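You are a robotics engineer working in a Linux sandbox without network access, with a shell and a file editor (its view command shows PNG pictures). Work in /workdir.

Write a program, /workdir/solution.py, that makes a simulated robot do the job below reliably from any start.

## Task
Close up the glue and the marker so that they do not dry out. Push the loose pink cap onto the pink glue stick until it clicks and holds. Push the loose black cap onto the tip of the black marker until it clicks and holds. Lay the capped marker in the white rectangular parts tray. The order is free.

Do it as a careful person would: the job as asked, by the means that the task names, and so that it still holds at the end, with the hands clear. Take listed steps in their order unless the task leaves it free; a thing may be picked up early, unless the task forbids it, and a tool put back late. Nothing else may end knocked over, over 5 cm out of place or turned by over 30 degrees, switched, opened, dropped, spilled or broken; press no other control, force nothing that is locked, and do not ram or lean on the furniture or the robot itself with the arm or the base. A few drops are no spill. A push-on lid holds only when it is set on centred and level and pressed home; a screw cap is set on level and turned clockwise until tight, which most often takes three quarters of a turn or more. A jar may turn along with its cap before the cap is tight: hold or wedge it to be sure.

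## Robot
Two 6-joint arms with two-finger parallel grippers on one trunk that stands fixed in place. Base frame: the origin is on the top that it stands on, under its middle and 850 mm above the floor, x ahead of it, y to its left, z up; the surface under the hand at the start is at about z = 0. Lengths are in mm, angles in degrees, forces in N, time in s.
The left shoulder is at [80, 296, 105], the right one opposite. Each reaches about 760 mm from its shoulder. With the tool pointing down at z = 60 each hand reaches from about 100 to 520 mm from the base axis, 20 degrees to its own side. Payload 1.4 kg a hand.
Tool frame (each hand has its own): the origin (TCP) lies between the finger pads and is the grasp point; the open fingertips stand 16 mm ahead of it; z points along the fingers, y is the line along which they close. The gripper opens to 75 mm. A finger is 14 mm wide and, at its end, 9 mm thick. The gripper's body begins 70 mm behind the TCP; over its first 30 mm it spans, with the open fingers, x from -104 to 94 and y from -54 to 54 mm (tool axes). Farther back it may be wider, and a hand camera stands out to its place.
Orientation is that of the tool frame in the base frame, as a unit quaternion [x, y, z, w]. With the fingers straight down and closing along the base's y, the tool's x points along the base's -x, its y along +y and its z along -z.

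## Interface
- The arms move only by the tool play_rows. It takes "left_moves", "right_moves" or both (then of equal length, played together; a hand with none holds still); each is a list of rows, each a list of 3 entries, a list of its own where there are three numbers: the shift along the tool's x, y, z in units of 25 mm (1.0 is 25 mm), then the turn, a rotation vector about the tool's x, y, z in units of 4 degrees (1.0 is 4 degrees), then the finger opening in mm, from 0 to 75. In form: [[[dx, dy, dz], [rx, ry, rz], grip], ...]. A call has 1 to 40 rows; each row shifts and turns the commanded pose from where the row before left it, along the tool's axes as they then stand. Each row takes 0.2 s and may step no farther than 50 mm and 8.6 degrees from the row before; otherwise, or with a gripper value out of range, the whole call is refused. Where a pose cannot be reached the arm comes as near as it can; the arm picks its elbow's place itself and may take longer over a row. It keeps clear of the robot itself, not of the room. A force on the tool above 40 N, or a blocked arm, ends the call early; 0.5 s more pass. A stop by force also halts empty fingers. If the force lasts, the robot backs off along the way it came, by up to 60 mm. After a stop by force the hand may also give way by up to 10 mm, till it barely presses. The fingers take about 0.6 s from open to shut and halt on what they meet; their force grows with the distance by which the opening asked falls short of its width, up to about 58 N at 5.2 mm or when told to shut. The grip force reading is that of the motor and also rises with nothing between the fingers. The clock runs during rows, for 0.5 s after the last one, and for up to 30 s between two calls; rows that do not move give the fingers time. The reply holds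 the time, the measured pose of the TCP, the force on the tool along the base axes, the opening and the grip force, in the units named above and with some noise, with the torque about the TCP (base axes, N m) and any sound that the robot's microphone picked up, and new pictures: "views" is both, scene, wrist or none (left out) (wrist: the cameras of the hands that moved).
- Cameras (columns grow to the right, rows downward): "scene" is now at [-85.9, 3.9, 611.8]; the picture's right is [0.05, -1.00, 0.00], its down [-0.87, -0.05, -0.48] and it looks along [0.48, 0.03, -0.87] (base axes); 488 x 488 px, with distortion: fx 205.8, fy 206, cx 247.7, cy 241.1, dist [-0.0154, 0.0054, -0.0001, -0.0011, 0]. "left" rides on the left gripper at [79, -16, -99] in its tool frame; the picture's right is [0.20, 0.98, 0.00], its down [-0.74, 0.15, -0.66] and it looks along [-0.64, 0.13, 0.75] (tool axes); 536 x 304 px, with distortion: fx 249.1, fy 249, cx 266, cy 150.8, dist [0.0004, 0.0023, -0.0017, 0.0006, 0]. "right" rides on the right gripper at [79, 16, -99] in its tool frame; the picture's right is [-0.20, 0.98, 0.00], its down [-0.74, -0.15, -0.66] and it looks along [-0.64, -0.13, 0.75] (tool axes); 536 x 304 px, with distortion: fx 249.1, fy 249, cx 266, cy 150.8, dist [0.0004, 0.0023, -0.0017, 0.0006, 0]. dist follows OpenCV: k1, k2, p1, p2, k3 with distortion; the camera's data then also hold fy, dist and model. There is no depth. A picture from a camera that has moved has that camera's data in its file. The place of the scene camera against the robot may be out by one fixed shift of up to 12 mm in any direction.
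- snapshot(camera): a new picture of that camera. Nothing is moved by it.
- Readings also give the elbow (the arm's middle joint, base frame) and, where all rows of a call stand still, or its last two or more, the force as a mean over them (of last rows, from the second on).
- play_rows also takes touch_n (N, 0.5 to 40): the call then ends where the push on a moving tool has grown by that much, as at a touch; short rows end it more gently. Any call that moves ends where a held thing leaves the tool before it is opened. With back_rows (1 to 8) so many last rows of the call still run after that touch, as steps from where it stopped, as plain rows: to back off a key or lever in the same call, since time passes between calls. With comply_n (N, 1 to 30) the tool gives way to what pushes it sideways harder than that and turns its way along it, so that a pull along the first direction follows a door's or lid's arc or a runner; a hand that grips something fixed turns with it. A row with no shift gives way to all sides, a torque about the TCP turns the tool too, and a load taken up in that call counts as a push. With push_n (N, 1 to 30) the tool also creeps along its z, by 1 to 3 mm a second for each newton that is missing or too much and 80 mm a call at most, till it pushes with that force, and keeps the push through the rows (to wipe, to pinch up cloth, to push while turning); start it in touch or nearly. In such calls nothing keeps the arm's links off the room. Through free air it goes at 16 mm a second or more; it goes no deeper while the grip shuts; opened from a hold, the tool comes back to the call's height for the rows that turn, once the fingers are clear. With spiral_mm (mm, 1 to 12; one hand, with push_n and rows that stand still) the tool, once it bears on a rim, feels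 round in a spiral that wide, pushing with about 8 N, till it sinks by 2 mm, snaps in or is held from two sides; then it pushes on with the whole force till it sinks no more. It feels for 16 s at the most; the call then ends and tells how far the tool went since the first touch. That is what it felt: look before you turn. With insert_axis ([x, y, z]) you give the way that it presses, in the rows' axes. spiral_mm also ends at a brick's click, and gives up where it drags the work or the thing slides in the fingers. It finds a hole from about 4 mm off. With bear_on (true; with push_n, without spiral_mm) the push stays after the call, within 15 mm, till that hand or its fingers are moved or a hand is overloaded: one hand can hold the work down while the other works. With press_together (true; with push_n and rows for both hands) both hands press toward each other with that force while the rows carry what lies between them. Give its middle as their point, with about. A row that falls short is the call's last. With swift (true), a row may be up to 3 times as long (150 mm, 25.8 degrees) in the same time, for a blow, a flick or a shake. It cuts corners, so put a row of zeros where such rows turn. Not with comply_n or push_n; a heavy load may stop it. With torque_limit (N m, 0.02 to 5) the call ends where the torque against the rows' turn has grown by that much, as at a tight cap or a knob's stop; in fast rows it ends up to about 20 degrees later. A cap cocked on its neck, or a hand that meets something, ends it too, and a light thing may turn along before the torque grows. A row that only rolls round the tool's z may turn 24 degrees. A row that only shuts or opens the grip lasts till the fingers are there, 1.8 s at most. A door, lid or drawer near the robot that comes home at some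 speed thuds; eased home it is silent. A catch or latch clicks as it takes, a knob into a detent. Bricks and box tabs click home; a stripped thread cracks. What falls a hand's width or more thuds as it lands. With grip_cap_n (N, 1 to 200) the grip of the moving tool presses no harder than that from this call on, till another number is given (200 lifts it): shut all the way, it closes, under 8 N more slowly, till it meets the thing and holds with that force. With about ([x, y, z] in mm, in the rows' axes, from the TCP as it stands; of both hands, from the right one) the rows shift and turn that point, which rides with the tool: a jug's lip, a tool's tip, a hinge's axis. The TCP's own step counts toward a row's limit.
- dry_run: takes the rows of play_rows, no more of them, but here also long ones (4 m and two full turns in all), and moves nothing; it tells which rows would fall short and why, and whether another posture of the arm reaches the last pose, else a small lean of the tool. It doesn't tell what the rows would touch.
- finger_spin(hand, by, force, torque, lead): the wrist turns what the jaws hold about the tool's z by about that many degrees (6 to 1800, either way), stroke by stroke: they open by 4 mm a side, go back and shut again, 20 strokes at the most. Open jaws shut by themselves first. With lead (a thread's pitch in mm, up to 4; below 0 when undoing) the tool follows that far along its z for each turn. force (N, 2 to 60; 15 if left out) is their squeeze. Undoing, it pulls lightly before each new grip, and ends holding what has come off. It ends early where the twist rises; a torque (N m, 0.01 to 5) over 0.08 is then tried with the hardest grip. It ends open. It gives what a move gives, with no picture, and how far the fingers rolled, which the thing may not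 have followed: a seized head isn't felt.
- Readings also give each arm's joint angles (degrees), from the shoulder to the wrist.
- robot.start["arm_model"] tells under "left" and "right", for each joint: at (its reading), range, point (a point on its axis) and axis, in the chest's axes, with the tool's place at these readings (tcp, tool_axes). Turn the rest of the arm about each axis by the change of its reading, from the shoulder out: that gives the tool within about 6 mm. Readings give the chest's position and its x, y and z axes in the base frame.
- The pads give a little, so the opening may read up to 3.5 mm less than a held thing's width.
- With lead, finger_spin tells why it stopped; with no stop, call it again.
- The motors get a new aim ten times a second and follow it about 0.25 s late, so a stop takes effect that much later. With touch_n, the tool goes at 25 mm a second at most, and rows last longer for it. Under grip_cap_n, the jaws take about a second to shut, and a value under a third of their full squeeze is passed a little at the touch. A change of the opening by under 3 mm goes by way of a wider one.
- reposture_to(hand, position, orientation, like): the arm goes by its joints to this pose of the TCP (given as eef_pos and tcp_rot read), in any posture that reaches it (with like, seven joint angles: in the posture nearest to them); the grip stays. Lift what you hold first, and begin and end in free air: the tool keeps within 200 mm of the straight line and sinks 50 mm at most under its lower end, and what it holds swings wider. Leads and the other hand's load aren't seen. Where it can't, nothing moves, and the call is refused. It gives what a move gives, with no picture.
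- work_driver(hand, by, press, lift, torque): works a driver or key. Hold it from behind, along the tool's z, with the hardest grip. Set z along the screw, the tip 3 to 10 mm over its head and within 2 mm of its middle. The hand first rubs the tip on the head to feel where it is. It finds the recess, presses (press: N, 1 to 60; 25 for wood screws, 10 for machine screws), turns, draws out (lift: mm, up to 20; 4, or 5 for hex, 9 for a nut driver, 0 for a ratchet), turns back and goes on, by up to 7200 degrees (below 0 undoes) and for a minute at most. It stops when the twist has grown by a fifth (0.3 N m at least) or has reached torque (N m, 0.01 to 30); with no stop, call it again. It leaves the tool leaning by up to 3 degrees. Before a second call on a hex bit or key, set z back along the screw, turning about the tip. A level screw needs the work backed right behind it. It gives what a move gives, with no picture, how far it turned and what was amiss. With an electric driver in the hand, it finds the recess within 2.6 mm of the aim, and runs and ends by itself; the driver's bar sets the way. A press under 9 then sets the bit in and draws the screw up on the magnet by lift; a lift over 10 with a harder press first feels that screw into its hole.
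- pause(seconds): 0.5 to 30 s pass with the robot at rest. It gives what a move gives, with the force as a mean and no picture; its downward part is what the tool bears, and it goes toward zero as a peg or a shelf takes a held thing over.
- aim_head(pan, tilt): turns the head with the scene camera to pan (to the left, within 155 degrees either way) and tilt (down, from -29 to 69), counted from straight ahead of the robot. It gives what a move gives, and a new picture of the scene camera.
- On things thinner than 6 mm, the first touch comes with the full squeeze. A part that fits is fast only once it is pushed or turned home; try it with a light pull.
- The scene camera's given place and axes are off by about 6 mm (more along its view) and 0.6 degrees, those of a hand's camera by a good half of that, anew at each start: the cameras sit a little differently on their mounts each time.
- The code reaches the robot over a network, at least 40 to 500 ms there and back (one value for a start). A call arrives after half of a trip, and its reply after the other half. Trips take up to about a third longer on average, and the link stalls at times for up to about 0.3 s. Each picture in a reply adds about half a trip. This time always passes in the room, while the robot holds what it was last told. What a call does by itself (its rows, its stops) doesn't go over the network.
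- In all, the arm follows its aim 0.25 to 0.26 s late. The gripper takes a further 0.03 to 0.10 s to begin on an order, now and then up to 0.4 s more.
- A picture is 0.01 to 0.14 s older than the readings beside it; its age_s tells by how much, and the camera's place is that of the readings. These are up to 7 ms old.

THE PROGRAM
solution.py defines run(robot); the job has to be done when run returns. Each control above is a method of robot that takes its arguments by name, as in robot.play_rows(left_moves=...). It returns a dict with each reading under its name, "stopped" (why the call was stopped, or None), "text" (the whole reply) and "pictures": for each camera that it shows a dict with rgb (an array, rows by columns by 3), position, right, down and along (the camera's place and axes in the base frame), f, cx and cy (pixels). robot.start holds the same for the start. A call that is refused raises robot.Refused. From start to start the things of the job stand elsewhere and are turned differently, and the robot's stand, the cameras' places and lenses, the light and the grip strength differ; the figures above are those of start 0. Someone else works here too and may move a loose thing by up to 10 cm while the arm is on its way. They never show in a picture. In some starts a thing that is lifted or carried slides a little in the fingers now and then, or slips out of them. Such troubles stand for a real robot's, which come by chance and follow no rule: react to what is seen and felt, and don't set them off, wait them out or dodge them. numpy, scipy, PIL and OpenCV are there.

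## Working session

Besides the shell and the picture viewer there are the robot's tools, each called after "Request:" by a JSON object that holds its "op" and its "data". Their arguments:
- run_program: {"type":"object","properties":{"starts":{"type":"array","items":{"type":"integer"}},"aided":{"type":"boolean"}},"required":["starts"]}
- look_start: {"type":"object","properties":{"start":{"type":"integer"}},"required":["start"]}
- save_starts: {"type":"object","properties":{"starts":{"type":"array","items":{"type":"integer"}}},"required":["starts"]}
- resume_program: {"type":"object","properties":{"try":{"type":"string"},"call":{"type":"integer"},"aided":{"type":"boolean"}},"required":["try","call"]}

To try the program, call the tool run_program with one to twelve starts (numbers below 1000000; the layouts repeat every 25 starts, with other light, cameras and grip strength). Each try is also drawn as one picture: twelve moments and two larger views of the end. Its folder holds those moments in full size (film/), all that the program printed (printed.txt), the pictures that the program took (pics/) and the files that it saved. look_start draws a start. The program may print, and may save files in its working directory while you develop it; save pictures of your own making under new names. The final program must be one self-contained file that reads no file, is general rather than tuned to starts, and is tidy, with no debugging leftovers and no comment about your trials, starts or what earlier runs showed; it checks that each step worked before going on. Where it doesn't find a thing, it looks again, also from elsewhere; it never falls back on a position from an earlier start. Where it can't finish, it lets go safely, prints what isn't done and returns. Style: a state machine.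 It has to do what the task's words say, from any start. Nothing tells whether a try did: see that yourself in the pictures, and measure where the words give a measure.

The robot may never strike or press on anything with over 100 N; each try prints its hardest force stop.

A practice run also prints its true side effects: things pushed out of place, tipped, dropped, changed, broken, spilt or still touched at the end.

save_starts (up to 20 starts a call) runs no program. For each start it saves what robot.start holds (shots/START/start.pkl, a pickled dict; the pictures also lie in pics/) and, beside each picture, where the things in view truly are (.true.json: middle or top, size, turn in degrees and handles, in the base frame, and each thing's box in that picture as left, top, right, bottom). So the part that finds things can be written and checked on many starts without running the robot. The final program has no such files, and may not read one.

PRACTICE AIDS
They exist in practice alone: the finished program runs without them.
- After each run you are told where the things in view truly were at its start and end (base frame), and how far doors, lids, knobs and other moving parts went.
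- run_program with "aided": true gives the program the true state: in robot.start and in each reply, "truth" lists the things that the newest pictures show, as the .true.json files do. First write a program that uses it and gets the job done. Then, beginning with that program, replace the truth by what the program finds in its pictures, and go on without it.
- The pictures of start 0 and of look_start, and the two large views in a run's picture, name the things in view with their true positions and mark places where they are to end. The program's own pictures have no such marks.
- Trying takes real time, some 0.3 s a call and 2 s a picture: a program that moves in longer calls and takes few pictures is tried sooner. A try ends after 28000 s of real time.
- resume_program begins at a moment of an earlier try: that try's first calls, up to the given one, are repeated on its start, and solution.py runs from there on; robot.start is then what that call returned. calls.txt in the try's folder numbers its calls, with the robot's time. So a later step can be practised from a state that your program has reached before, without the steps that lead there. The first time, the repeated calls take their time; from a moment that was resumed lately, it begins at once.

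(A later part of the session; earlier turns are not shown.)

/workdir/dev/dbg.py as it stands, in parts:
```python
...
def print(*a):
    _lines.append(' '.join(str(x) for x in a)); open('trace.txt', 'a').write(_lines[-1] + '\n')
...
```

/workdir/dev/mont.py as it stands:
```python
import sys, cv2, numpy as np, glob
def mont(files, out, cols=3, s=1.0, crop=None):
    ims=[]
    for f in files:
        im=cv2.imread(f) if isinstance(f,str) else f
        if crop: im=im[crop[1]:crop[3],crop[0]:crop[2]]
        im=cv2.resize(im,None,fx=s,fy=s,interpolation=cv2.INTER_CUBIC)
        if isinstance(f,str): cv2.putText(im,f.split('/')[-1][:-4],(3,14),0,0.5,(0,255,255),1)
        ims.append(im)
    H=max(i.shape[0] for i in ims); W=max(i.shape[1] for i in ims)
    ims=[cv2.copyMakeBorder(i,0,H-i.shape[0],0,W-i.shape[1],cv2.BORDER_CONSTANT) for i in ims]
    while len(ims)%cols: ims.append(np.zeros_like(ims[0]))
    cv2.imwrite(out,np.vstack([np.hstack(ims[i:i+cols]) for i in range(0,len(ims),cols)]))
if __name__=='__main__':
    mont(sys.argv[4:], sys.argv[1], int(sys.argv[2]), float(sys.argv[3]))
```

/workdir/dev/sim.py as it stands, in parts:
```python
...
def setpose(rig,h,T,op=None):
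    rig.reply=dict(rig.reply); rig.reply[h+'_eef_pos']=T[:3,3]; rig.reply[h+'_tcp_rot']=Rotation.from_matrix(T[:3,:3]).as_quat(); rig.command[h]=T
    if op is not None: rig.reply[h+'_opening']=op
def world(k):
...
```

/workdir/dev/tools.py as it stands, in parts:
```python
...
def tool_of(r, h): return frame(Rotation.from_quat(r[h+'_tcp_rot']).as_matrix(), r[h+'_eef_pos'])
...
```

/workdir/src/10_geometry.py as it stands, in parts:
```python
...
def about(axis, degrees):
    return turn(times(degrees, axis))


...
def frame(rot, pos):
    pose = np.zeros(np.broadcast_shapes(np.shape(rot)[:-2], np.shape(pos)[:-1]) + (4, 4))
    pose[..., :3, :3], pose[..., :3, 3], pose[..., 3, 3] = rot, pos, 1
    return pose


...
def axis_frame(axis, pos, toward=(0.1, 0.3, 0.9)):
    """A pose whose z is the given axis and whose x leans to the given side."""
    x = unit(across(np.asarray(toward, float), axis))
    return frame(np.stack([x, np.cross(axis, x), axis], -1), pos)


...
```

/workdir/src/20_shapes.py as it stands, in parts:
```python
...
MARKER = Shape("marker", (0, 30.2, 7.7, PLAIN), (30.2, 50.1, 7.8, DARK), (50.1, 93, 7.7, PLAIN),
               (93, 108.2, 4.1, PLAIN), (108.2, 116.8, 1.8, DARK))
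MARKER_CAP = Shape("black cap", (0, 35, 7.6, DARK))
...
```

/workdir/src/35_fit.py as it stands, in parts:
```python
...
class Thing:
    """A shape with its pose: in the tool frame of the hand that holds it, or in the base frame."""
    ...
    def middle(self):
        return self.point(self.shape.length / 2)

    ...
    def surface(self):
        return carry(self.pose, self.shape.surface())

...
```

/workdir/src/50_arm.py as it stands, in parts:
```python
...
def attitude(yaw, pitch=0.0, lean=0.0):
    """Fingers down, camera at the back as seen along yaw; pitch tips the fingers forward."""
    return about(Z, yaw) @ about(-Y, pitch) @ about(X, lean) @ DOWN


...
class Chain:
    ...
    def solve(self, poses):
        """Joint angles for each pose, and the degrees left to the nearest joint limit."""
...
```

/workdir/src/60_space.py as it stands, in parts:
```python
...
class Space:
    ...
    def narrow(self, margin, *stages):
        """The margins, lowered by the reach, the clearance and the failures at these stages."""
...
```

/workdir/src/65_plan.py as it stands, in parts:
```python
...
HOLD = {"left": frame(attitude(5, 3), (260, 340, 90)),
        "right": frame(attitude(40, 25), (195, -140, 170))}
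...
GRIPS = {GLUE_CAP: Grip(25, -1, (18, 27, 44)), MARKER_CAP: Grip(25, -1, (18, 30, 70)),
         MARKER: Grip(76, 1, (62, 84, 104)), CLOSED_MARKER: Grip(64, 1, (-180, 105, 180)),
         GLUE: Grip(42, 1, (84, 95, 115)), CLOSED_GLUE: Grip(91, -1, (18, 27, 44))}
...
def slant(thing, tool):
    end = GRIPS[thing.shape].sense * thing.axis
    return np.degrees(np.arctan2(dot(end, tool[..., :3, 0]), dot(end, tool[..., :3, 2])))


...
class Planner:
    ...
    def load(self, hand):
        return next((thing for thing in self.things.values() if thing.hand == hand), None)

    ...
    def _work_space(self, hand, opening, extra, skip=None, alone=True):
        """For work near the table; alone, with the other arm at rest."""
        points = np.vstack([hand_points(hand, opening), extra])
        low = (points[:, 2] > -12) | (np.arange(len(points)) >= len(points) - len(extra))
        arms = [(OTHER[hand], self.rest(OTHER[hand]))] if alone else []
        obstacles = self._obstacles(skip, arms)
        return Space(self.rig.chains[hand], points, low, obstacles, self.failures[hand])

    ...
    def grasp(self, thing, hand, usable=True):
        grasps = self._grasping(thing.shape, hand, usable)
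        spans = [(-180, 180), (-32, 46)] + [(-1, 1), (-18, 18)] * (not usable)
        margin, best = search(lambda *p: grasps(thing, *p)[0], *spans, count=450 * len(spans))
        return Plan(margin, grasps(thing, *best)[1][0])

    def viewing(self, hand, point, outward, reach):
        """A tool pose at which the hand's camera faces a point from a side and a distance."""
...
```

```bash
cd /workdir; cat src/80_job.py; cat dev/build.py dev/tr.py dev/ed.py
```

```text
# ---------------------------------------------------------------- the job

State = enum.Enum("State", "PREPARE SURVEY CHOOSE EXAMINE PICK SET_DOWN MEET SLIDE_ON PRESS "
                           "HAND_OVER LAY RECOVER GIVE_UP DONE")
MOST_RECOVERIES = 24  # for each of the two closures


class Job:
    """The state machine. Each state is the method of its name, which returns the next state."""

    def __init__(self, robot):
        self.skills = Skills(robot)
        self.things, self.planner = self.skills.things, self.skills.planner
        self.closures = [MARKER_CLOSURE, GLUE_CLOSURE]  # those not given up
        self.closed = []  # those that clicked and held
        self.laid = False  # whether a hand's camera saw the marker lie in the tray
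        self.examined = {}  # the caps on the table of which it is known how they stand or lie
        self.inspected = False  # whether nothing was handled since the last survey
        self.recoveries = self.attempts = 0  # attempts: at capping, since the last pick
        self.closure = self.shape = self.hand = self.pose = self.taker = None  # the work in hand

    def run(self):
        state = State.PREPARE
        while state is not State.DONE:
            try:
                state = getattr(self, state.name.lower())()
            except (Setback, self.skills.rig.robot.Refused, np.linalg.LinAlgError) as why:
                print(f"{state.name}: {why}")
                self.planner.note_failure()
                state = State.RECOVER
            if state is State.RECOVER:
                self.recoveries += 1
                if self.recoveries > MOST_RECOVERIES:
                    state = State.GIVE_UP

    def prepare(self):
        self.skills.calibrate()
        return State.SURVEY

    def survey(self):
        shapes = [TRAY]
        for closure in (MARKER_CLOSURE, GLUE_CLOSURE):
            shapes += [closure.closed] if closure in self.closed else closure[:2]
        shapes = [s for s in shapes if s not in self.things or not self.things[s].hand]
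        self.skills.survey(shapes)
        for cap in (MARKER_CAP, GLUE_CAP):
            known, found = self.examined.pop(cap, None), self.things.get(cap)
            if known and found and norm(found.middle - known.middle) < 25:
                self.examined[cap] = self.things[cap] = known
            elif found and found.upright and not self.recoveries:
                self.examined[cap] = found
        if GLUE in self.things and self.things[GLUE].upright and not self.things[GLUE].hand:
            self.planner.homes[CLOSED_GLUE] = self.things[GLUE].point(0)
        self.inspected = True
        return State.CHOOSE

    def _spare_in_tray(self):
        pose = inverse(self.things[TRAY].pose) @ self.things[CLOSED_MARKER].pose
        return Tray.spare(Thing(CLOSED_MARKER, pose))

    def _free(self, first="left"):
        return [hand for hand in (first, OTHER[first]) if not self.planner.load(hand)]

    def _tray_hand(self):
        return "left" if self.things[TRAY].middle[1] > 0 else "right"

    def choose(self):
        for self.closure in self.closures:
            shapes = [self.closure.closed] if self.closure in self.closed else self.closure[:2]
            for shape in [*shapes, TRAY][:len(shapes) + (CLOSED_MARKER in shapes)]:
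                if shape not in self.things:
                    return self._clear_view(shape)
            if self.closure not in self.closed:
                return self._gather()
            thing = self.things[self.closure.closed]
            if thing.hand:
                self.hand, self.taker = thing.hand, None
                return State.LAY if thing.shape is CLOSED_MARKER else State.SET_DOWN
            if thing.shape is CLOSED_MARKER and self._spare_in_tray() < (-12 if self.laid else -2):
                self.laid = False
                return self._fetch([thing], self._free(self._tray_hand()))
            if thing.shape is CLOSED_GLUE and not thing.upright:
                return self._fetch([thing], self._free())
        return State.DONE if self.inspected else State.RECOVER

    def _clear_view(self, shape):
        """With a thing not found, empty the hands, so that both can go out of the way."""
        for hand in HANDS:
            if self.planner.load(hand):
                self.hand = self.taker = hand
                return State.SET_DOWN
        self.recoveries += 3
        raise Setback(f"the {shape.name} is nowhere to be seen")

    def _gather(self):
        """Get the cap in hand, and its body too, unless that is a glue stick that stands."""
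        body, cap = self.things[self.closure.body], self.things[self.closure.cap]
        if not cap.hand and cap.shape not in self.examined:
            return State.EXAMINE
        if not cap.hand and not cap.upright:
            return self._fetch([cap], self._free("right"))
        for load in (cap, body):
            if load.hand and misgrip(load) > 6:
                self.hand = self.taker = load.hand
                return State.SET_DOWN
        if body.shape is GLUE and body.upright and not body.hand:
            if cap.hand:
                return State.MEET
            hands = list(filter(self.planner.reaches_stick, self._free("right")))
            return self._fetch([cap], hands) if hands else self._relocate(body, "right")
        parts = [thing for thing in (body, cap) if not thing.hand]
        return self._fetch(parts, self._free()) if parts else State.MEET

    def _fetch(self, things, hands):
        """Share the things out among these hands. One that is awkward is first set elsewhere."""
        options = []
        for order in itertools.permutations(hands, len(things)):
            options.append([(self.planner.grasp(thing, hand), thing, hand)
                            for thing, hand in zip(things, order)])
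            if min(plan.margin for plan, _, _ in options[-1]) > ENOUGH:
                return self._begin_pick(*options[-1][0])
        _, thing, taker = min(options[0], key=lambda entry: entry[0].margin)
        others = [entry for option in options for entry in option if entry[1] is not thing]
        return self._relocate(thing, taker, others)

    def _relocate(self, thing, taker, others=()):
        """Take up a thing anyhow, to set it down for the taker. Failing that, clear the way."""
        free = self._free()
        plan, hand = max(((self.planner.grasp(thing, hand, usable=False), hand) for hand in free),
                         key=lambda entry: entry[0].margin)
        others = [entry for entry in others if entry[0].margin > ENOUGH]
        if plan.margin > ENOUGH or (plan.margin > 0 and not others):
            return self._begin_pick(plan, thing, hand, taker)
        if others:
            return self._begin_pick(*others[0])
        if len(free) == 1:
            self.hand = self.taker = OTHER[free[0]]
            return State.SET_DOWN
        raise Setback(f"no hand can grasp the {thing.shape.name}")

    def _begin_pick(self, plan, thing, hand, taker=None):
        self.pose, self.shape, self.hand, self.taker = plan.pose, thing.shape, hand, taker
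        return State.PICK

    def examine(self):
        self.skills.examine(self.closure.cap)
        self.examined[self.closure.cap] = self.things[self.closure.cap]
        return State.CHOOSE

    def pick(self):
        self.inspected, self.attempts = False, 0
        self.examined.pop(self.shape, None)
        self.skills.pick(self.shape, self.hand, self.pose)
        return State.SET_DOWN if self.taker else State.CHOOSE

    def set_down(self):
        load = self.planner.load(self.hand)
        plan = self.planner.setting(self.hand, self.taker)
        if plan.margin < 0:
            raise Setback(f"there is no place for the {load.shape.name}")
        self.skills.set_down(self.hand, plan.pose)
        return State.RECOVER

    def meet(self):
        """With no room to meet, or after two attempts, a load is set down to be taken anew."""
        cap, body = self.things[self.closure.cap], self.things[self.closure.body]
        self.inspected, self.attempts = False, self.attempts + 1
        plan = self.planner.meeting(self.closure)
        if plan.margin > ENOUGH and self.attempts <= 2:
            self.skills.meet(self.closure, plan.pose)
            return State.SLIDE_ON
        awkward = body.hand and misgrip(body) > (0 if plan.margin > ENOUGH else misgrip(cap))
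        self.hand = self.taker = (body if awkward else cap).hand
        return State.SET_DOWN

    def slide_on(self):
        self.skills.slide_on(self.closure)
        return State.PRESS

    def press(self):
        self.skills.press_home(self.closure)
        return State.HAND_OVER

    def hand_over(self):
        self.closed.append(self.closure)
        self.skills.hand_over(self.closure)
        return State.CHOOSE

    def lay(self):
        self.inspected = False
        self.taker = self._tray_hand()
        plan = self.planner.laying(self.hand)
        if plan.margin < ENOUGH:
            return State.SET_DOWN
        self.skills.lay_in_tray(self.hand, plan.pose)
        self.laid = self._spare_in_tray() > -2
        return State.CHOOSE

    def recover(self):
        for hand in sorted(HANDS, key=lambda hand: hand not in self.skills.ways_out):
            self.skills.check_load(hand)
            if not self.planner.load(hand):
                self.skills.rig.grip[hand] = max(self.skills.rig.grip[hand], 40)
            self.skills.park(hand)
        calibrated = all(mount is not None for mount in self.skills.rig.mounts.values())
        return State.SURVEY if calibrated else State.PREPARE

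    def give_up(self):
        """Set down what the hands hold, say what is left undone and go on to the rest."""
        closure = self.closure if self.closure in self.closures else self.closures[0]
        self.closures.remove(closure)
        self.recoveries = 1
        if closure not in self.closed:
            print(f"Not done: the {closure.cap.name} is not on the {closure.body.name}.")
        if closure is MARKER_CLOSURE:
            print("Not done: the capped marker was not seen to lie in the tray.")
        elif closure in self.closed:
            print("Not done: the capped glue stick was not seen to stand on the table.")
        for hand in HANDS:
            with contextlib.suppress(Setback, self.skills.rig.robot.Refused):
                self.skills.empty(hand)
        return State.SURVEY if self.closures else State.DONE


def run(robot):
    Job(robot).run()
import sys, glob
files = sorted(glob.glob('/workdir/src/*.py')) + ['/workdir/dev/%s.py' % a for a in sys.argv[1:]]
open('/workdir/solution.py', 'w').write(''.join(open(f).read() for f in files).rstrip('\n') + '\n')
# compact trace: python tr.py RUN START [from-fit to-fit] [v]
import sys,re,glob,ast
L=open(glob.glob(f'/workdir/runs/{sys.argv[1]}_start{sys.argv[2]}/trace.txt')[0]).read().splitlines()
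verbose='v' in sys.argv; A=[x for x in sys.argv if x!='v']
a,b=(int(A[3]),int(A[4])) if len(A)>3 else (-1,9999)
n=-1;o='';last='';seen={}
AB={'black cap':'bc','pink cap':'pc','glue stick':'gs','marker':'mk','capped marker':'CM','capped glue stick':'CG','tray':'tr'}
for l in L:
    l=l.strip()
    m=re.match(r'fit (\d+) \[(.*?)\] (\S+) (.*?) [lr]\[',l)
    if m:
        n=int(m[1]); l='#%s %s'%(m[1],re.sub(r'0\.(\d\d)',r'\1',m[4]))
        if not verbose: last='#%s'%m[1]; continue
    if l.startswith('found'):
        cam,rest=l[6:].split(' ',1); t=''
        for name,merit,mid,ax in ast.literal_eval(rest):
            old=seen.get(name); up=abs(ax[2])>.7
            if (old is None and name!='tray') or (old and (max(abs(x-y) for x,y in zip(old[0],mid))>20 or old[1]!=up)):
                t+=' %s%.2f(%d,%d%s)'%(AB[name],merit,mid[0],mid[1],'' if up else ' ax%.1f,%.1f'%tuple(ax[:2]))
            seen[name]=(mid,up)
        if a<=n<=b: o+=' <'+cam[0]+t+'>'
        continue
    if not a<=n<=b: continue
    if l.startswith(('creep','lower')):
        if verbose: o+=' '+l[0]+l[6:].replace(' ','/')
        continue
    if l.startswith(('before','mount')) or (not verbose and l.startswith(('mouth','press','pull','reach'))): continue
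    if l.startswith(('press','pull')): l=re.sub(r'array|\s+|\[\[.*','',l)
    l=re.sub(r'\s+',' ',l).replace('mouth ','M').replace('array','').replace("'",'').replace(', ',',').replace('stopped in row','row').replace('None [heard: ','[')
    for k in sorted(AB,key=len,reverse=True): l=l.replace('the '+k,AB[k]).replace(k,AB[k])
    l=re.sub(r'^[A-Z_]+: ','!! ',l)
    if l.isupper() and not l.startswith('M['):
        if last: o+=' '+last; last=''
        if l in('CHOOSE','SURVEY','HAND_OVER'): continue
        o+=(' ' if l in('RECOVER','SLIDE_ON','PRESS') else '\n')+l
    else: o+=' | '+l[:80]
print(o)
def sub(f,a,b,n=1):
    f='/workdir/'+f; s=open(f).read(); assert s.count(a)>=1,(f,a); assert n==0 or s.count(a)==n,(f,a,s.count(a)); open(f,'w').write(s.replace(a,b))
def cut(f,a,b,new):
    f='/workdir/'+f; s=open(f).read(); i=s.index(a); j=s.index(b,i) if b else len(s); open(f,'w').write(s[:i]+new+s[j:])
```

```bash
cd /workdir; cp -r src bak/src_030; cd dev; python tr.py 030 59 | cut -c1-400 | head -30; cat sim.py; cat t53.py; cat t60.py
```

```text
 | events []
PREPARE <s pc1.00(267,-92) bc0.97(318,243) gs0.86(315,62) mk0.83(284,178 ax0.0,1.0)> | plan 0.9 mk l s99 | plan 0.87 bc r s36
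PICK #3 | plan 0.63 bc r s46
PICK | !! a move ended early (out of reach) #7 RECOVER <s>
EXAMINE | !! bc cannot be seen from close by RECOVER <s>
EXAMINE | !! bc cannot be seen from close by RECOVER <s bc0.81(318,242 ax0.8,0.5)>
EXAMINE | !! bc cannot be seen from close by RECOVER <s bc0.70(318,243)>
EXAMINE | !! bc cannot be seen from close by RECOVER <s bc0.66(318,242 ax0.8,0.5)>
EXAMINE | !! bc cannot be seen from close by RECOVER <s bc0.54(318,243)> <s>
EXAMINE | !! bc cannot be seen from close by RECOVER <s bc0.51(318,242 ax0.8,0.5)> <s>
EXAMINE | !! bc cannot be seen from close by RECOVER <s bc0.39(316,242)> <s> <s> <s> <l> <r>
EXAMINE | !! bc cannot be seen from close by RECOVER <s bc0.36(318,242 ax0.8,0.5)> <s> <s> <s> <l> <r>
EXAMINE | !! bc cannot be seen from close by RECOVER <s> <s> <s> <s> <l> <r>
SET_DOWN | plan 0.94 [178. 35. 23.] tilt 89.0 s98 RECOVER <s mk0.96(176,24 ax0.1,1.0)> <s> <s> <s> <l> <r> | !! bc is nowhere to be seen RECOVER <s> <s> <s> <s> <l> <r> | !! bc is nowhere to be seen RECOVER <s> <s> <s> <s> <l> <r> | !! bc is nowhere to be seen RECOVER <s> <s> <s> <s> <l> <r> | !! bc is nowhere to be seen
GIVE_UP | Not done: bc is not on mk. | Not done: CM was not seen to lie in tr. <s> <s> <s> <s> <l> <r> | plan 1.0 pc r s27
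PICK #11
MEET | plan 0.99 [([214.,90.,141.]),([314.,58.,161.])] [30] #12 SLIDE_ON #28 PRESS | ! 902.2 [snap] #29 RECOVER <s CG0.99(318,61)> <s> <s> <s> <l> <r> | end FAILED t965
from tools import *
class FakeRobot:
    def __init__(s,start): s.start=start
NAMES={GLUE:'glue stick',GLUE_CAP:'glue cap',MARKER:'marker',MARKER_CAP:'marker cap',TRAY:'puzzle tray'}
def setpose(rig,h,T,op=None):
    rig.reply=dict(rig.reply); rig.reply[h+'_eef_pos']=T[:3,3]; rig.reply[h+'_tcp_rot']=Rotation.from_matrix(T[:3,:3]).as_quat(); rig.command[h]=T
    if op is not None: rig.reply[h+'_opening']=op
def world(k):
    s=pickle.load(open(f'/workdir/shots/{k}/start.pkl','rb')); rig=Rig(FakeRobot(s))
    for h in HANDS: rig.mounts[h]=mkview(s,h).mount
    T={x['name']:x for x in json.load(open(f'/workdir/shots/{k}/pics/000_scene.true.json'))['things']}
    m=np.array(T['marker']['centre']); things={MARKER:lying(MARKER,m,90.)}
    things[MARKER_CAP]=Thing(MARKER_CAP,offset((m+(30,62,0))*(1,1,0))); things[GLUE_CAP]=Thing(GLUE_CAP,offset((m+(-20,-269,0))*(1,1,0)))
    things[GLUE]=Thing(GLUE,offset(np.array(T['glue stick']['centre'])*(1,1,0)))
    P=Planner(rig,things,Clutter()); v=View(s['pictures']['scene'])
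    arms=[P.arm(h,rig.tool(h)) for h in HANDS]
    hid=np.any([v.covered(a,LINK+15)|v.covered(b,14) for a,b in arms],axis=0)|v.covered(STAND,18)
    S=Sight(v,hid); things[TRAY]=S.find(TRAY)[0][1]; P.clutter.update(S,things.values())
    return rig,things,P,S,T
from sim import *
def hold(shape,h,sl,depth):
    g=GRIPS[shape]; end=about(Y,sl)@Z; ax=g.sense*end
    return Thing(shape,axis_frame(ax,depth*Z-g.station*ax,-Z),h)
W=[world(k) for k in (2,3,16,20,17)]
print([w[1][MARKER].middle.round() for w in W])
for w in W: w[1][MARKER]=hold(MARKER,'left',93,11)
for (x,y,z,yaw,p) in [(220,330,190,10,35),(260,380,100,20,5),(250,400,90,30,5),(240,420,90,35,5),(220,440,90,45,5),(280,350,110,10,5),(200,470,90,55,5),(250,400,70,30,5),(250,420,80,0,5),(260,400,80,-20,0),(240,440,80,0,0)]:
    pose=frame(attitude(yaw,p),(x,y,z)); out=[]
    for rig,things,P,S,T in W:
        HOLD['left']=pose
        sp=P._work_space('left',15,things[MARKER].surface(),alone=False)
        m=sp.narrow(np.ones(1)*3,pose[None])[0]; r=sp.reach(pose[None])[0]
        setpose(rig,'left',pose,15)
        g=P.grasp(things[MARKER_CAP],'right')
        out.append('%.1f/%.1f/%.2f'%(m,r,g.margin))
    v=S.view; a,b=P.arm('left',pose); hid=v.covered(a,LINK+15)|v.covered(b,14)
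    G=GROUND[(GROUND[...,0]>150)&(GROUND[...,0]<580)&(GROUND[...,1]>-250)&(GROUND[...,1]<320)]
    print(x,y,z,yaw,p,out,'hidden %.2f'%sample(hid.astype(np.float32),v.project(G)).mean(),rig.chains['left'].solve(pose)[0].round())
from sim import *
def hold(shape,h,sl,depth):
    g=GRIPS[shape]; end=about(Y,sl)@Z; ax=g.sense*end
    return Thing(shape,axis_frame(ax,depth*Z-g.station*ax,-Z),h)
for k in map(int,sys.argv[1:]):
    rig,things,P,S,T=world(k); cap=things[MARKER_CAP]; o=[]
    things[MARKER]=hold(MARKER,'left',93,11); setpose(rig,'left',HOLD['left'],15); rig.grip['left']=0
    g=P.grasp(cap,'right'); setpose(rig,'right',g.pose@LOOK,15); rig.grip['right']=0
    for ms in (93,103):
        things[MARKER]=hold(MARKER,'left',ms,11); things[MARKER_CAP]=hold(MARKER_CAP,'right',30,12)
        setpose(rig,'right',g.pose@LOOK,15)
        p=P.meeting(MARKER_CLOSURE); m=carry(p.pose['left'],things[MARKER].middle); c=carry(p.pose['right'],things[MARKER_CAP].middle)
        r1=P.route('right',p.pose['right']); setpose(rig,'right',p.pose['right'],15); r2=P.route('left',p.pose['left'])
        d=lambda q:norm((q-things[GLUE].middle)[:2])
        o.append('m%.2f mk%s cap%s stick %.0f %.0f top %s'%(p.margin,m.round(),c.round(),d(m),d(c),[r and round(max(q[2,3] for q in r)) for r in (r1,r2)]))
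    print(k,things[GLUE].middle[:2].round(),'g%.2f'%g.margin,' | '.join(o),flush=True)
```

```bash
cd /workdir; diff -r bak/src_028 src | head -250; cat dev/dbg.py | head -120
```

```text
diff -r bak/src_028/20_shapes.py src/20_shapes.py
3,4c3,4
< # How a surface looks: white or grey, dark, pink, or lighter than what lies beside it.
< PLAIN, DARK, PINK, LIGHT = range(4)
---
> # How a surface looks: white, dark, pink, grey, or lighter than what lies beside it.
> PLAIN, DARK, PINK, GREY, LIGHT = range(5)
17a18
>         self.barrel = max(s[1] for s in sections if s[2] > self.radius - 1)  # where it narrows
123c124
< GLUE = Shape("glue stick", (0, 13.4, 12.7, DARK), (13.4, 64.8, 12.5, PLAIN),
---
> GLUE = Shape("glue stick", (0, 13.4, 12.7, GREY), (13.4, 64.8, 12.5, PLAIN),
diff -r bak/src_028/30_vision.py src/30_vision.py
12c12,13
< INSIDE = {PLAIN: (0.22, 0.42), DARK: (0.75, 0.5), PINK: (0.16, -0.05), LIGHT: (-0.35, -0.6)}
---
> INSIDE = {PLAIN: (0.22, 0.42), DARK: (0.75, 0.5), GREY: (0.75, 0.5), PINK: (0.16, -0.05),
>           LIGHT: (-0.35, -0.6)}
39c40
<         self.layers = {PLAIN: grey, DARK: grey, LIGHT: -grey,
---
>         self.layers = {PLAIN: grey, DARK: grey, GREY: grey, LIGHT: -grey,
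diff -r bak/src_028/35_fit.py src/35_fit.py
28c28
<         return self.pose[..., :3, 3] + height * self.axis
---
>         return self.pose[..., :3, 3] + times(height, self.axis)
diff -r bak/src_028/40_find.py src/40_find.py
6c6
< COLOUR = {PLAIN: (1.0, 1.0, 1.0), DARK: (0.2, 0.2, 0.2), PINK: (1.22, 0.47, 0.6)}
---
> COLOUR = {PLAIN: (1.0,) * 3, GREY: (0.62,) * 3, DARK: (0.2,) * 3, PINK: (1.22, 0.47, 0.6)}
78a79,81
>             angles = (-45, 0, 45) if radius > 5 else (0,)
>             if radius > 8.5 and look != PINK:  # it stands out from the table by its shaded flanks
>                 angles = (-60, -30, 0, 30, 60)
82c85
<                 for angle in np.radians((-45, 0, 45) if radius > 5 else (0,)):
---
>                 for angle in np.radians(angles):
84c87
<                     shade = np.interp(normal[:, 2], (-1, 0, 1), (0.3, 0.68, 1.1))
---
>                     shade = np.interp(normal[:, 2], (-1, 0, 0.6, 1), (0.3, 0.65, 0.8, 1.1))
diff -r bak/src_028/50_arm.py src/50_arm.py
112c112
<     points += [(x, -16 * SIDE[hand], -122) for x in (0, 20, 40)]
---
>     points += itertools.product((0, 20, 40), [-16 * SIDE[hand]], (-104, -122))
diff -r bak/src_028/55_rig.py src/55_rig.py
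0a1,3
> HELD_BACK = 6.0  # the shortfall that shows the tool to have met something
> 
> 
81c84,85
<         Where something holds the tool back, it is left there without pushing.
---
>         Where something holds the tool back, it is left there without pushing. Returns how far
>         it fell short.
84c88
<         for _ in range(3):
---
>         for attempt in range(3):
87,88c91,92
<             if norm(miss) < within:
<                 return
---
>             if norm(miss) < within or (attempt and norm(miss) > HELD_BACK):
>                 break
90a95
>         return norm(miss)
diff -r bak/src_028/65_plan.py src/65_plan.py
8c8
< # Where a hand waits: out of the way, but with a load not over the pallet.
---
> # Where a hand waits: out of the way, and with a load where that would fall on bare table.
10c10,11
< HOLD = {"left": PARK["left"], "right": frame(attitude(40, 25), (195, -140, 170))}
---
> HOLD = {"left": frame(attitude(5, 3), (260, 340, 90)),
>         "right": frame(attitude(40, 25), (195, -140, 170))}
63a65
>         self.homes = {}  # where the things that have a place of their own are set down
130c132,134
<             return -lack.max(1) - lack.mean(1) - norm(np.transpose(bends)) / 8
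---
>             heights = chain.pose(way(*bends).reshape(-1, 6))[:, 2, 3].reshape(lack.shape)
>             rise = (heights.max(1) - heights[:, [0, -1]].max(1)) * bool(self.load(hand))
>             return -lack.max(1) - lack.mean(1) - norm(np.transpose(bends)) / 8 - rise / 12
146c150
<         up with. Any other only has to let the thing be laid down.
---
>         up with. Any other only has to let the thing be laid down: it may slide along and lean.
152c156
<         def grasps(thing, yaw, pitch):
---
>         def grasps(thing, yaw, pitch, slide=0.0, lean=0.0):
154c158,159
<                 depth, place = 8, thing.middle * (1, 1, 0) + station * Z
---
>                 rot, depth = attitude(yaw, pitch), 8
>                 place = thing.middle * (1, 1, 0) + station * Z
157,159c162,166
<                 depth = (19 - pitch / 18 - shape.radius) / np.cos(np.radians(pitch))
<                 place = thing.point(station)
<             rot = attitude(yaw, pitch)
---
>                 rot = about(thing.axis, lean) @ attitude(yaw, pitch)
>                 raised = (shape.radius + SLACK / 2 + 3) * np.abs(rot[..., 2, 1])
>                 depth = (19 - pitch / 18 - shape.radius + raised) / np.cos(np.radians(pitch))
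>                 middle = shape.barrel / 2
>                 place = thing.point(station if usable else middle + slide * (middle - 10))
163a171
>                 cost += slide ** 2 / 8 + np.abs(lean) / 60
175c183,184
<         margin, best = search(lambda *p: grasps(thing, *p)[0], (-180, 180), (-32, 46))
---
>         spans = [(-180, 180), (-32, 46)] + [(-1, 1), (-18, 18)] * (not usable)
>         margin, best = search(lambda *p: grasps(thing, *p)[0], *spans, count=450 * len(spans))
206a216
>         home, leash = (self.homes[shape], 100) if shape in self.homes else ((290, 40, 0), 1200)
226c236
<             cost = crowding + norm(place - (290, 40, 0)) / 1200 + (incline / 85) ** 2
---
>             cost = crowding + norm(place - home) / leash + (incline / 85) ** 2
230c240
<             _, best = search(lambda *p: settings(upright, *p)[0], (170, 420), (-180, 260),
---
>             _, best = search(lambda *p: settings(upright, *p)[0], (150, 420), (-250, 260),
281c291,293
<             return poses, poses @ inverse(body.pose), z / 1000
---
>             under = np.column_stack([x, y, 0 * z + 50])[:, None]
>             crowding = (170 - nearest(spaces[other].tree, under, 170)) / 350
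>             return poses, poses @ inverse(body.pose), z / 800 + crowding
308c320
<         spans = ([(220, 420), (-130, 130), (70, 200), (-180, 180), (-40, 50), (-100, 100)]
---
>         spans = ([(220, 420), (-130, 220), (70, 200), (-180, 180), (-40, 50), (-100, 100)]
diff -r bak/src_028/70_skills.py src/70_skills.py
51c51
<         """Rated places of a thing in a picture. It may also still be where it is hidden now."""
---
>         """Rated places of a thing in a picture, and its last place: likely, if that is hidden."""
53,54c53,55
<         if known and sight.shows(sight.view.project(known.surface())).mean() < 0.7:
<             found.append((SURE + 0.1, known))
---
>         if known:
>             hidden = sight.shows(sight.view.project(known.surface())).mean() < 0.7
>             found.append((SURE + 0.1 if hidden else 0.4, known))
75c76
<         return any(other.distance(thing.surface()).min() < -1 or other.distance(thing.middle) < 8
---
>         return any(other.distance(thing.surface()).min() < -3 or other.distance(thing.middle) < 8
150c151,152
<         rig.steer(hand, self.things[shape].pose @ relative @ NEAR, within=2, step=25)
---
>         if rig.steer(hand, self.things[shape].pose @ relative @ NEAR, 2, 25) > HELD_BACK:
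>             raise Setback(f"something is in the way to the {shape.name}")
200a203,205
>         if abs(pose[2, 1]) > 0.08:  # a leaning hand gets deeper once its lower finger has come in
>             rig.set_grip(hand, 2 * shape.radius + 7)
>             rig.lower(hand, 4)
284c289
<         for gap in (26, 16, 13, 10, 8):
---
>         for gap in (26, 16, 12, 8, 8, 8, 8):
diff -r bak/src_028/80_job.py src/80_job.py
51a52,53
>         if GLUE in self.things and self.things[GLUE].upright and not self.things[GLUE].hand:
>             self.planner.homes[CLOSED_GLUE] = self.things[GLUE].point(0)

import pickle, time
np.set_printoptions(precision=2, suppress=True, linewidth=200)
def drawfit(F, v, s=2, size=(200, 170), gamma=0.8, label=''):
    view = F.views[v]; allp = []
    for (vv, t), (points, edges, normals, w) in F.found.items():
        if vv != v or not len(points): continue
        px = view.project(carry(F.placed[t].pose, points), F._eye(F.tools, v))
        good = (np.abs(((px-edges)*normals).sum(1)) < 1.1) & (w > .2)
        allp += list(zip(px, good))
    P = np.array([a[0] for a in allp]) if allp else np.array([[268, 152.]])
    c = ((P.min(0)+P.max(0))/2).clip(0, view.size)
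    wh = np.array(size).astype(int)
    o = np.round(c-wh/2).astype(int)
    im = cv2.copyMakeBorder((255*(view.rgb[..., ::-1]/255)**gamma).astype(np.uint8), 300, 300, 300, 300, 0)[o[1]+300:o[1]+300+wh[1], o[0]+300:o[0]+300+wh[0]]
    im = cv2.resize(im, None, fx=s, fy=s, interpolation=cv2.INTER_CUBIC)
    for p, g in allp:
        cv2.circle(im, tuple(int(round(a)) for a in (p-o+.5)*s-.5), 1, (0, 255, 0) if g else (255, 0, 0), -1)
    cv2.putText(im, label, (3, 14), 0, 0.5, (0, 255, 255), 1)
    return im
def truth(r, name):
    for th in r.get('truth', []):
        if th['name'] == name: return th
FITS = []
_fit_init = Fit.__init__
def _logged(self, views, things, doubt, errors, *a, **k):
    t0 = time.time()
    errors0 = {h: e.copy() for h, e in errors.items()}
    _fit_init(self, views, things, doubt, errors, *a, **k)
    n = len(FITS); FITS.append(0)
    print('  fit', n, [t.shape.name for t in things], doubt, ' '.join('%s%d:%.2f/%d' % (h[0], t, s, self.count[h, t]) for (h, t), s in self.support.items()),
          ' '.join('%s%s' % (h[0], e.round(1)) for h, e in self.errors.items()), '%.1fs' % (time.time()-t0))
    for v in range(len(views)):
        cv2.imwrite('fit%03d%s.png' % (n, views[v].hand[0]), drawfit(self, v, label='%d %s' % (n, views[v].hand)))
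    pickle.dump(dict(views=[dict(rgb=v.rgb.astype(np.uint8), f=v.focus[0], fy=v.focus[1], cx=v.centre[0], cy=v.centre[1], dist=v.dist, position=v.pose[:3, 3], right=v.pose[:3, 0], down=v.pose[:3, 1], along=v.pose[:3, 2], hand=v.hand, tool=v.tool, mount=v.mount, opening=v.opening) for v in views],
                     things=[(t.shape.name, t.pose, t.hand) for t in things], doubt=doubt, errors=errors0, out=[(t.shape.name, t.pose, t.hand) for t in self.things], out_errors=self.errors,
                     others=[(t.shape.name, t.pose, t.hand) for t in self.others]), open('fit%03d.pkl' % n, 'wb'))
Fit.__init__ = _logged
LOG = []; LIMIT = [1100]
_play = Rig.play
def _play_logged(self, paths, *a, **k):
    try: _play(self, paths, *a, **k)
    finally:
        r = {key: v for key, v in self.reply.items() if key != 'pictures'}
        LOG.append((r, {h: p.copy() for h, p in self.command.items()}, list(paths)))
        pickle.dump(LOG, open('log.pkl', 'wb'))
        extra = [l for l in r['text'].split('\n') if not l.startswith(('left', 'right', 'chest', 'head', 'time_s', 'stops so far', 'stopped in'))]
        if r['time_s'] > LIMIT[0]: raise SystemExit
        if extra or r['stopped']: print('  !', r['time_s'], r['stopped'], extra)
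Rig.play = _play_logged
def _after(cls, name, note):
    f = getattr(cls, name)
    def g(self, *a, **k):
        out = f(self, *a, **k); note(self, out, *a, **k); return out
    setattr(cls, name, g)
def _before(cls, name, note):
    f = getattr(cls, name)
    def g(self, *a, **k):
        note(self, *a, **k); return f(self, *a, **k)
    setattr(cls, name, g)
for _s in State:
    if _s is not State.DONE: _before(Job, _s.name.lower(), lambda self, n=_s.name: print(n))
CAM = ['']
_before(Skills, '_sight', lambda self, c: CAM.__setitem__(0, c))
_after(Skills, '_settle', lambda self, m, *a: print("  found", CAM[0], [(t.shape.name, round(float(m[s]), 2), t.middle.round().tolist(), t.axis.round(1).tolist()) for s, t in self.things.items() if s in m]))
_after(Planner, 'grasp', lambda self, p, t, h, usable=True: print('  plan' if usable else '  anyhow', round(float(p.margin), 2), t.shape.name, h[0], 's%d' % slant(t, p.pose)))
_after(Planner, 'setting', lambda self, p, h, *a: print('  plan', round(float(p.margin), 2), p.pose[:3, 3].round(), 'tilt', angle_between((p.pose @ self.load(h).pose)[:3, 2], Z).round(), 's%d' % slant(self.load(h), np.eye(4))))
_after(Planner, 'laying', lambda self, p, h: print('  plan', round(float(p.margin), 2), p.pose[:3, 3].round()))
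_after(Planner, 'meeting', lambda self, p, c, **k: print('  reach' if k else '  plan', round(float(p.margin), 2), [q[:3, 3].round() for q in p.pose.values()], [round(float(slant(self.things[s], np.eye(4)))) for s in c[:2] if self.things[s].hand]))
def _m(self, c):
    m = self._mouth(c); return np.round([m[0], norm(m[1]), m[2]], 1)
_after(Skills, '_gauge', lambda self, n, c, *a: print('  mouth', _m(self, c)))
_after(Skills, '_nudge', lambda self, n, c, *a: print('  creep', *_m(self, c)[:2]))
_after(Skills, '_ease', lambda self, n, g: print('  press', self.rig.clicked, [self.rig.reply[h + '_wrist_force'] for h in g]))
_after(Fit, 'hollowness', lambda self, v, h: print('  hollow', len(FITS) - 1, h, round(v or 0, 2)))
_after(Job, 'lay', lambda self, s: s is State.CHOOSE and print('  spare', round(float(self._spare_in_tray()), 1)))
_after(Job, 'run', lambda self, _: print('end', 'DONE' if len(self.closures) == 2 else 'FAILED', 't%d' % self.skills.rig.reply['time_s']))
_lower = Rig.lower
def _lower_logged(self, hand, depth):
    n, z = len(LOG), self.tool(hand)[2, 3]; _lower(self, hand, depth)
    for r, _, _ in LOG[n:]:
        print('  lower', round(z - r[hand + '_eef_pos'][2], 1), r[hand + '_wrist_force'][2]); z = r[hand + '_eef_pos'][2]
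Rig.lower = _lower_logged
import builtins
_lines = []
def print(*a):
    _lines.append(' '.join(str(x) for x in a)); open('trace.txt', 'a').write(_lines[-1] + '\n')
_run = run
def run(robot):
    try: _run(robot)
    except SystemExit: print('end TIME')
    finally:
        builtins.print(' | '.join(l[:45] for l in _lines if not l.startswith((' ', 'mount')) and not l.isupper())[-400:])
```

```bash
cd /workdir; sed -n 1,40p runs/030_start59/trace.txt | cut -c1-260; cat dev/lg.py
```

```text
events []
PREPARE
SURVEY
  found scene [('tray', 1.03, [498.0, 120.0, 6.0], [0.0, 0.0, 1.0]), ('pink cap', 1.0, [267.0, -92.0, 18.0], [0.0, 0.0, 1.0]), ('black cap', 0.97, [318.0, 243.0, 18.0], [0.0, 0.0, 1.0]), ('glue stick', 0.86, [315.0, 62.0, 44.0], [0.0, 0.0, 1.0]), ('marker', 0.
CHOOSE
  plan 0.9 marker l s99
  plan 0.87 black cap r s36
PICK
  fit 0 ['marker'] 30 l0:0.91/184 l[-7.5  1.4  1.1 -0.2  0.9 -0.9] 5.4s
  fit 1 ['marker'] 7 l0:0.92/186 l[-4.   1.8 -2.6 -0.5  0.2 -0.2] 1.3s
  fit 2 ['marker'] 4 l0:0.88/179 l[-1.6  1.3 -2.8 -0.2  0.  -0. ] 1.0s
  lower 1.7 1.5
  lower 0.9 1.5
  fit 3 ['marker'] 6 l0:0.98/119 l[ 0. -0. -0. -0. -0.  0.] 0.9s
CHOOSE
  plan 0.63 black cap r s46
PICK
  fit 4 ['black cap'] 30 r0:1.00/60 r[-1.9  0.1  2.7 -0.3 -0.5  0.1] 0.2s
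  fit 5 ['black cap'] 7 r0:1.00/60 r[-1.7  1.2 -0.7 -1.4 -0.8  0.3] 0.2s
  fit 6 ['black cap'] 4 r0:1.00/60 r[-4.3  0.8 -0.6 -0.6 -0.4 -0.2] 0.3s
  fit 7 ['black cap'] 4 r0:1.00/60 r[-3.   0.9 -2.2 -0.6 -0.4 -0.3] 0.3s
PICK: a move ended early (out of reach)
RECOVER
SURVEY
  found scene [('tray', 1.13, [498.0, 120.0, 6.0], [0.0, 0.0, 1.0]), ('pink cap', 1.11, [267.0, -92.0, 18.0], [0.0, 0.0, 1.0]), ('black cap', 1.09, [318.0, 243.0, 18.0], [0.0, 0.0, 1.0]), ('glue stick', 0.97, [315.0, 62.0, 44.0], [0.0, 0.0, 1.0])]
CHOOSE
EXAMINE
EXAMINE: the black cap cannot be seen from close by
RECOVER
SURVEY
  found scene [('tray', 1.13, [498.0, 120.0, 6.0], [0.0, 0.0, 1.0]), ('pink cap', 1.11, [267.0, -92.0, 18.0], [0.0, 0.0, 1.0]), ('glue stick', 0.97, [315.0, 62.0, 44.0], [0.0, 0.0, 1.0]), ('black cap', 0.85, [318.0, 243.0, 18.0], [0.0, 0.0, 1.0])]
CHOOSE
EXAMINE
EXAMINE: the black cap cannot be seen from close by
RECOVER
SURVEY
  found scene [('tray', 1.13, [498.0, 120.0, 6.0], [0.0, 0.0, 1.0]), ('pink cap', 1.11, [267.0, -92.0, 18.0], [0.0, 0.0, 1.0]), ('glue stick', 0.97, [315.0, 62.0, 44.0], [0.0, 0.0, 1.0]), ('black cap', 0.81, [318.0, 242.0, 8.0], [0.8, 0.5, 0.0])]
CHOOSE
EXAMINE
EXAMINE: the black cap cannot be seen from close by
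# python lg.py RUN_startS hand t0 t1
from tools import *
L=pickle.load(open(glob.glob(f'/workdir/runs/{sys.argv[1]}')[0]+'/log.pkl','rb')); h=sys.argv[2]
for r,c,hs in L:
    if float(sys.argv[3])<=r['time_s']<=float(sys.argv[4]) and h in hs:
        T=tool_of(r,h); print(r['time_s'],T[:3,3].round(1),'cmd-',(c[h][:3,3]-T[:3,3]).round(1),'F',r[h+'_wrist_force'],'op',r[h+'_opening'],'z',T[:3,2].round(2),r.get('heard',''))
```

```bash
cd /workdir/dev; cat > /tmp/a.py <<'E'
from tools import *
L=pickle.load(open('/workdir/runs/030_start59/log.pkl','rb'))
for r,c,hs in L:
    if 'right' in hs and 30<r['time_s']<110:
        T=tool_of(r,'right'); print(r['time_s'],T[:3,3].round(1),'cmd-',(c['right'][:3,3]-T[:3,3]).round(1),r['right_joint angles'],[l for l in r['text'].split('\n') if 'reach' in l])
E
PYTHONPATH=. python /tmp/a.py; cat > /tmp/b.py <<'E'
from sim import *
rig,things,P,S,T=world(9)
print(rig.chains['right'].range, rig.chains['right'].base, rig.chains['right'].points)
E
PYTHONPATH=. python /tmp/b.py
```

```text
Traceback (most recent call last):
  File "/tmp/a.py", line 1, in <module>
    from tools import *
  File "/workdir/dev/tools.py", line 3, in <module>
    from mont import mont
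  File "/workdir/dev/mont.py", line 1, in <module>
    import sys, cv2, numpy as np, glob
ModuleNotFoundError: No module named 'cv2'
Traceback (most recent call last):
  File "/tmp/b.py", line 1, in <module>
    from sim import *
  File "/workdir/dev/sim.py", line 1, in <module>
    from tools import *
  File "/workdir/dev/tools.py", line 3, in <module>
    from mont import mont
  File "/workdir/dev/mont.py", line 1, in <module>
    import sys, cv2, numpy as np, glob
ModuleNotFoundError: No module named 'cv2'
```

```bash
cd /workdir/dev; export PYTHONPATH=.:$PYTHONPATH; python /tmp/a.py; python /tmp/b.py
```

```text
49.5 [356.3 139.4  86.8] cmd- [ 1.   1.4 -1. ] [47.4, 43.4, 0.0, 59.3, 52.6, 50.3, -54.1] []
51.1 [333.8 215.3  57.3] cmd- [-1.5  0.1 -1.1] [54.3, 58.3, 0.0, 40.0, 52.9, 51.4, -48.5] []
51.9 [333.  213.   52.6] cmd- [-2.4  1.   2.5] [54.3, 57.8, 0.0, 41.8, 51.9, 51.7, -47.6] []
52.7 [331.5 214.3  56.3] cmd- [-1.8  0.6  2.4] [54.6, 57.3, 0.0, 42.0, 51.8, 52.1, -47.6] []
54.1 [319.7 235.   36.9] cmd- [0.8 1.9 1.4] [57.1, 55.6, 0.0, 50.8, 39.0, 54.8, -40.0] []
54.9 [322.6 237.4  39.7] cmd- [ 0.4  0.1 -3.1] [57.0, 56.2, 0.0, 49.3, 39.5, 54.8, -39.9] []
55.6 [323.3 236.4  33.9] cmd- [-0.7 -0.7 -1.8] [56.8, 57.1, 0.0, 48.7, 40.0, 54.7, -39.9] []
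56.7 [325.1 235.7  34.2] cmd- [ 0.5 -0.4 -0.9] [56.5, 62.8, 0.0, 36.6, 50.5, 53.2, -45.6] []
57.6 [326.5 235.4  31.4] cmd- [0.3 0.1 2.9] [56.2, 63.3, 0.0, 36.4, 50.4, 52.2, -45.9] []
58.3 [326.7 235.7  33.9] cmd- [-0.1  0.3  4.1] [56.2, 63.3, 0.0, 35.8, 50.9, 52.2, -46.1] []
59.6 [326.2 234.8  42.1] cmd- [-0.1  1.3 -1.2] [55.9, 70.4, 0.0, 19.6, 62.8, 50.1, -52.1] []
60.4 [326.2 235.3  42.8] cmd- [0. 0. 0.] [55.9, 70.5, 0.0, 19.4, 62.8, 50.1, -52.1] ["right hand out of reach, approached as far as the arm can: row 1 (row 1: the arm can't take that pose from this posture; short by 5.0 mm and 1.0 degrees)"]
62.3 [359.9 141.4  81.9] cmd- [-2.6 -0.6  3.9] [47.3, 45.4, 0.0, 56.8, 54.0, 49.9, -55.4] []
68.3 [ 225.4 -330.2  190.7] cmd- [-5.4  0.2 -0.7] [-10.8, -42.8, 0.0, 119.8, 67.9, 89.2, -1.4] []
[[-148.  173.]
 [ -88.  118.]
 [   2.  175.]
 [ -88.   88.]
 [   2.  178.]
 [-118.  118.]] [  60.1 -300.     0. ] [[  60.1 -300.    64. ]
 [  80.1 -299.9  104.9]
 [ 191.2 -299.4  344.4]
 [ 442.  -298.3  371.3]
 [ 481.5 -298.1  297.3]
 [ 442.1 -298.1  262. ]]
```

```bash
cd /workdir/dev; cat > t63.py <<'E'
from sim import *
def hold(shape,h,sl,depth):
    g=GRIPS[shape]; end=about(Y,sl)@Z; ax=g.sense*end
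    return Thing(shape,axis_frame(ax,depth*Z-g.station*ax,-Z),h)
W=[world(k) for k in (8,9,16,2,20)]
print([w[1][MARKER].middle.round() for w in W])
for w in W: w[1][MARKER]=hold(MARKER,'left',93,11)
for (x,y,z,yaw,p) in eval(sys.argv[1]):
    pose=frame(attitude(yaw,p),(x,y,z)); out=[]
    for rig,things,P,S,T in W:
        HOLD['left']=pose
        sp=P._work_space('left',15,things[MARKER].surface(),alone=False)
        m=sp.narrow(np.ones(1)*3,pose[None])[0]
        setpose(rig,'left',pose,15)
        g=P.grasp(things[MARKER_CAP],'right'); el=rig.chains['right'].solve(g.pose)[0][0][2]
        v=P.viewing('right',things[MARKER_CAP].middle*(1,1,0),Z,185)
        out.append('%.1f/%.2f s%d e%d v%.1f'%(m,g.margin,slant(things[MARKER_CAP],g.pose),el,v.margin))
    print(x,y,z,yaw,p,' | '.join(out),flush=True)
E
python t63.py "[(220,330,190,10,35),(260,340,90,5,3),(250,400,90,30,5),(255,375,90,20,3),(255,380,90,5,3),(240,370,110,20,15),(250,370,90,35,10)]"
```

```text
[array([290., 179.,   8.]), array([290., 179.,   8.]), array([290., 179.,   8.]), array([290., 129.,   8.]), array([290.,  79.,   8.])]
220 330 190 10 35 1.4/0.97 s34 e42 v0.7 | 1.4/0.97 s34 e42 v0.7 | 1.4/0.97 s34 e42 v0.7 | 1.4/1.00 s30 e53 v1.0 | 1.4/1.00 s30 e70 v1.0
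260 340 90 5 3 1.6/0.68 s43 e44 v0.7 | 1.6/0.65 s46 e39 v0.6 | 1.6/0.84 s44 e53 v0.7 | 1.6/1.00 s30 e47 v1.0 | 1.6/1.00 s29 e76 v1.0
250 400 90 30 5 1.7/0.97 s34 e42 v0.9 | 1.7/0.97 s34 e42 v0.8 | 1.7/0.97 s34 e42 v0.9 | 1.8/1.00 s30 e55 v1.0 | 1.7/1.00 s29 e69 v1.0
255 375 90 20 3 1.6/0.96 s35 e43 v0.9 | 1.6/0.96 s35 e43 v0.8 | 1.6/0.96 s35 e42 v0.9 | 1.6/1.00 s29 e58 v1.0 | 1.6/1.00 s30 e78 v1.0
255 380 90 5 3 1.6/0.97 s34 e42 v0.9 | 1.6/0.97 s34 e42 v0.8 | 1.6/0.97 s34 e42 v0.9 | 1.6/1.00 s29 e56 v1.0 | 1.6/1.00 s29 e70 v1.0
240 370 110 20 15 1.0/0.97 s34 e42 v0.9 | 1.0/0.97 s34 e42 v0.8 | 1.0/0.97 s34 e42 v0.8 | 1.0/1.00 s30 e50 v1.0 | 0.9/1.00 s29 e77 v1.0
250 370 90 35 10 1.6/0.97 s34 e42 v0.9 | 1.6/0.97 s35 e42 v0.8 | 1.6/0.96 s35 e42 v0.9 | 1.6/1.00 s29 e52 v1.0 | 1.6/1.00 s29 e75 v1.0
```

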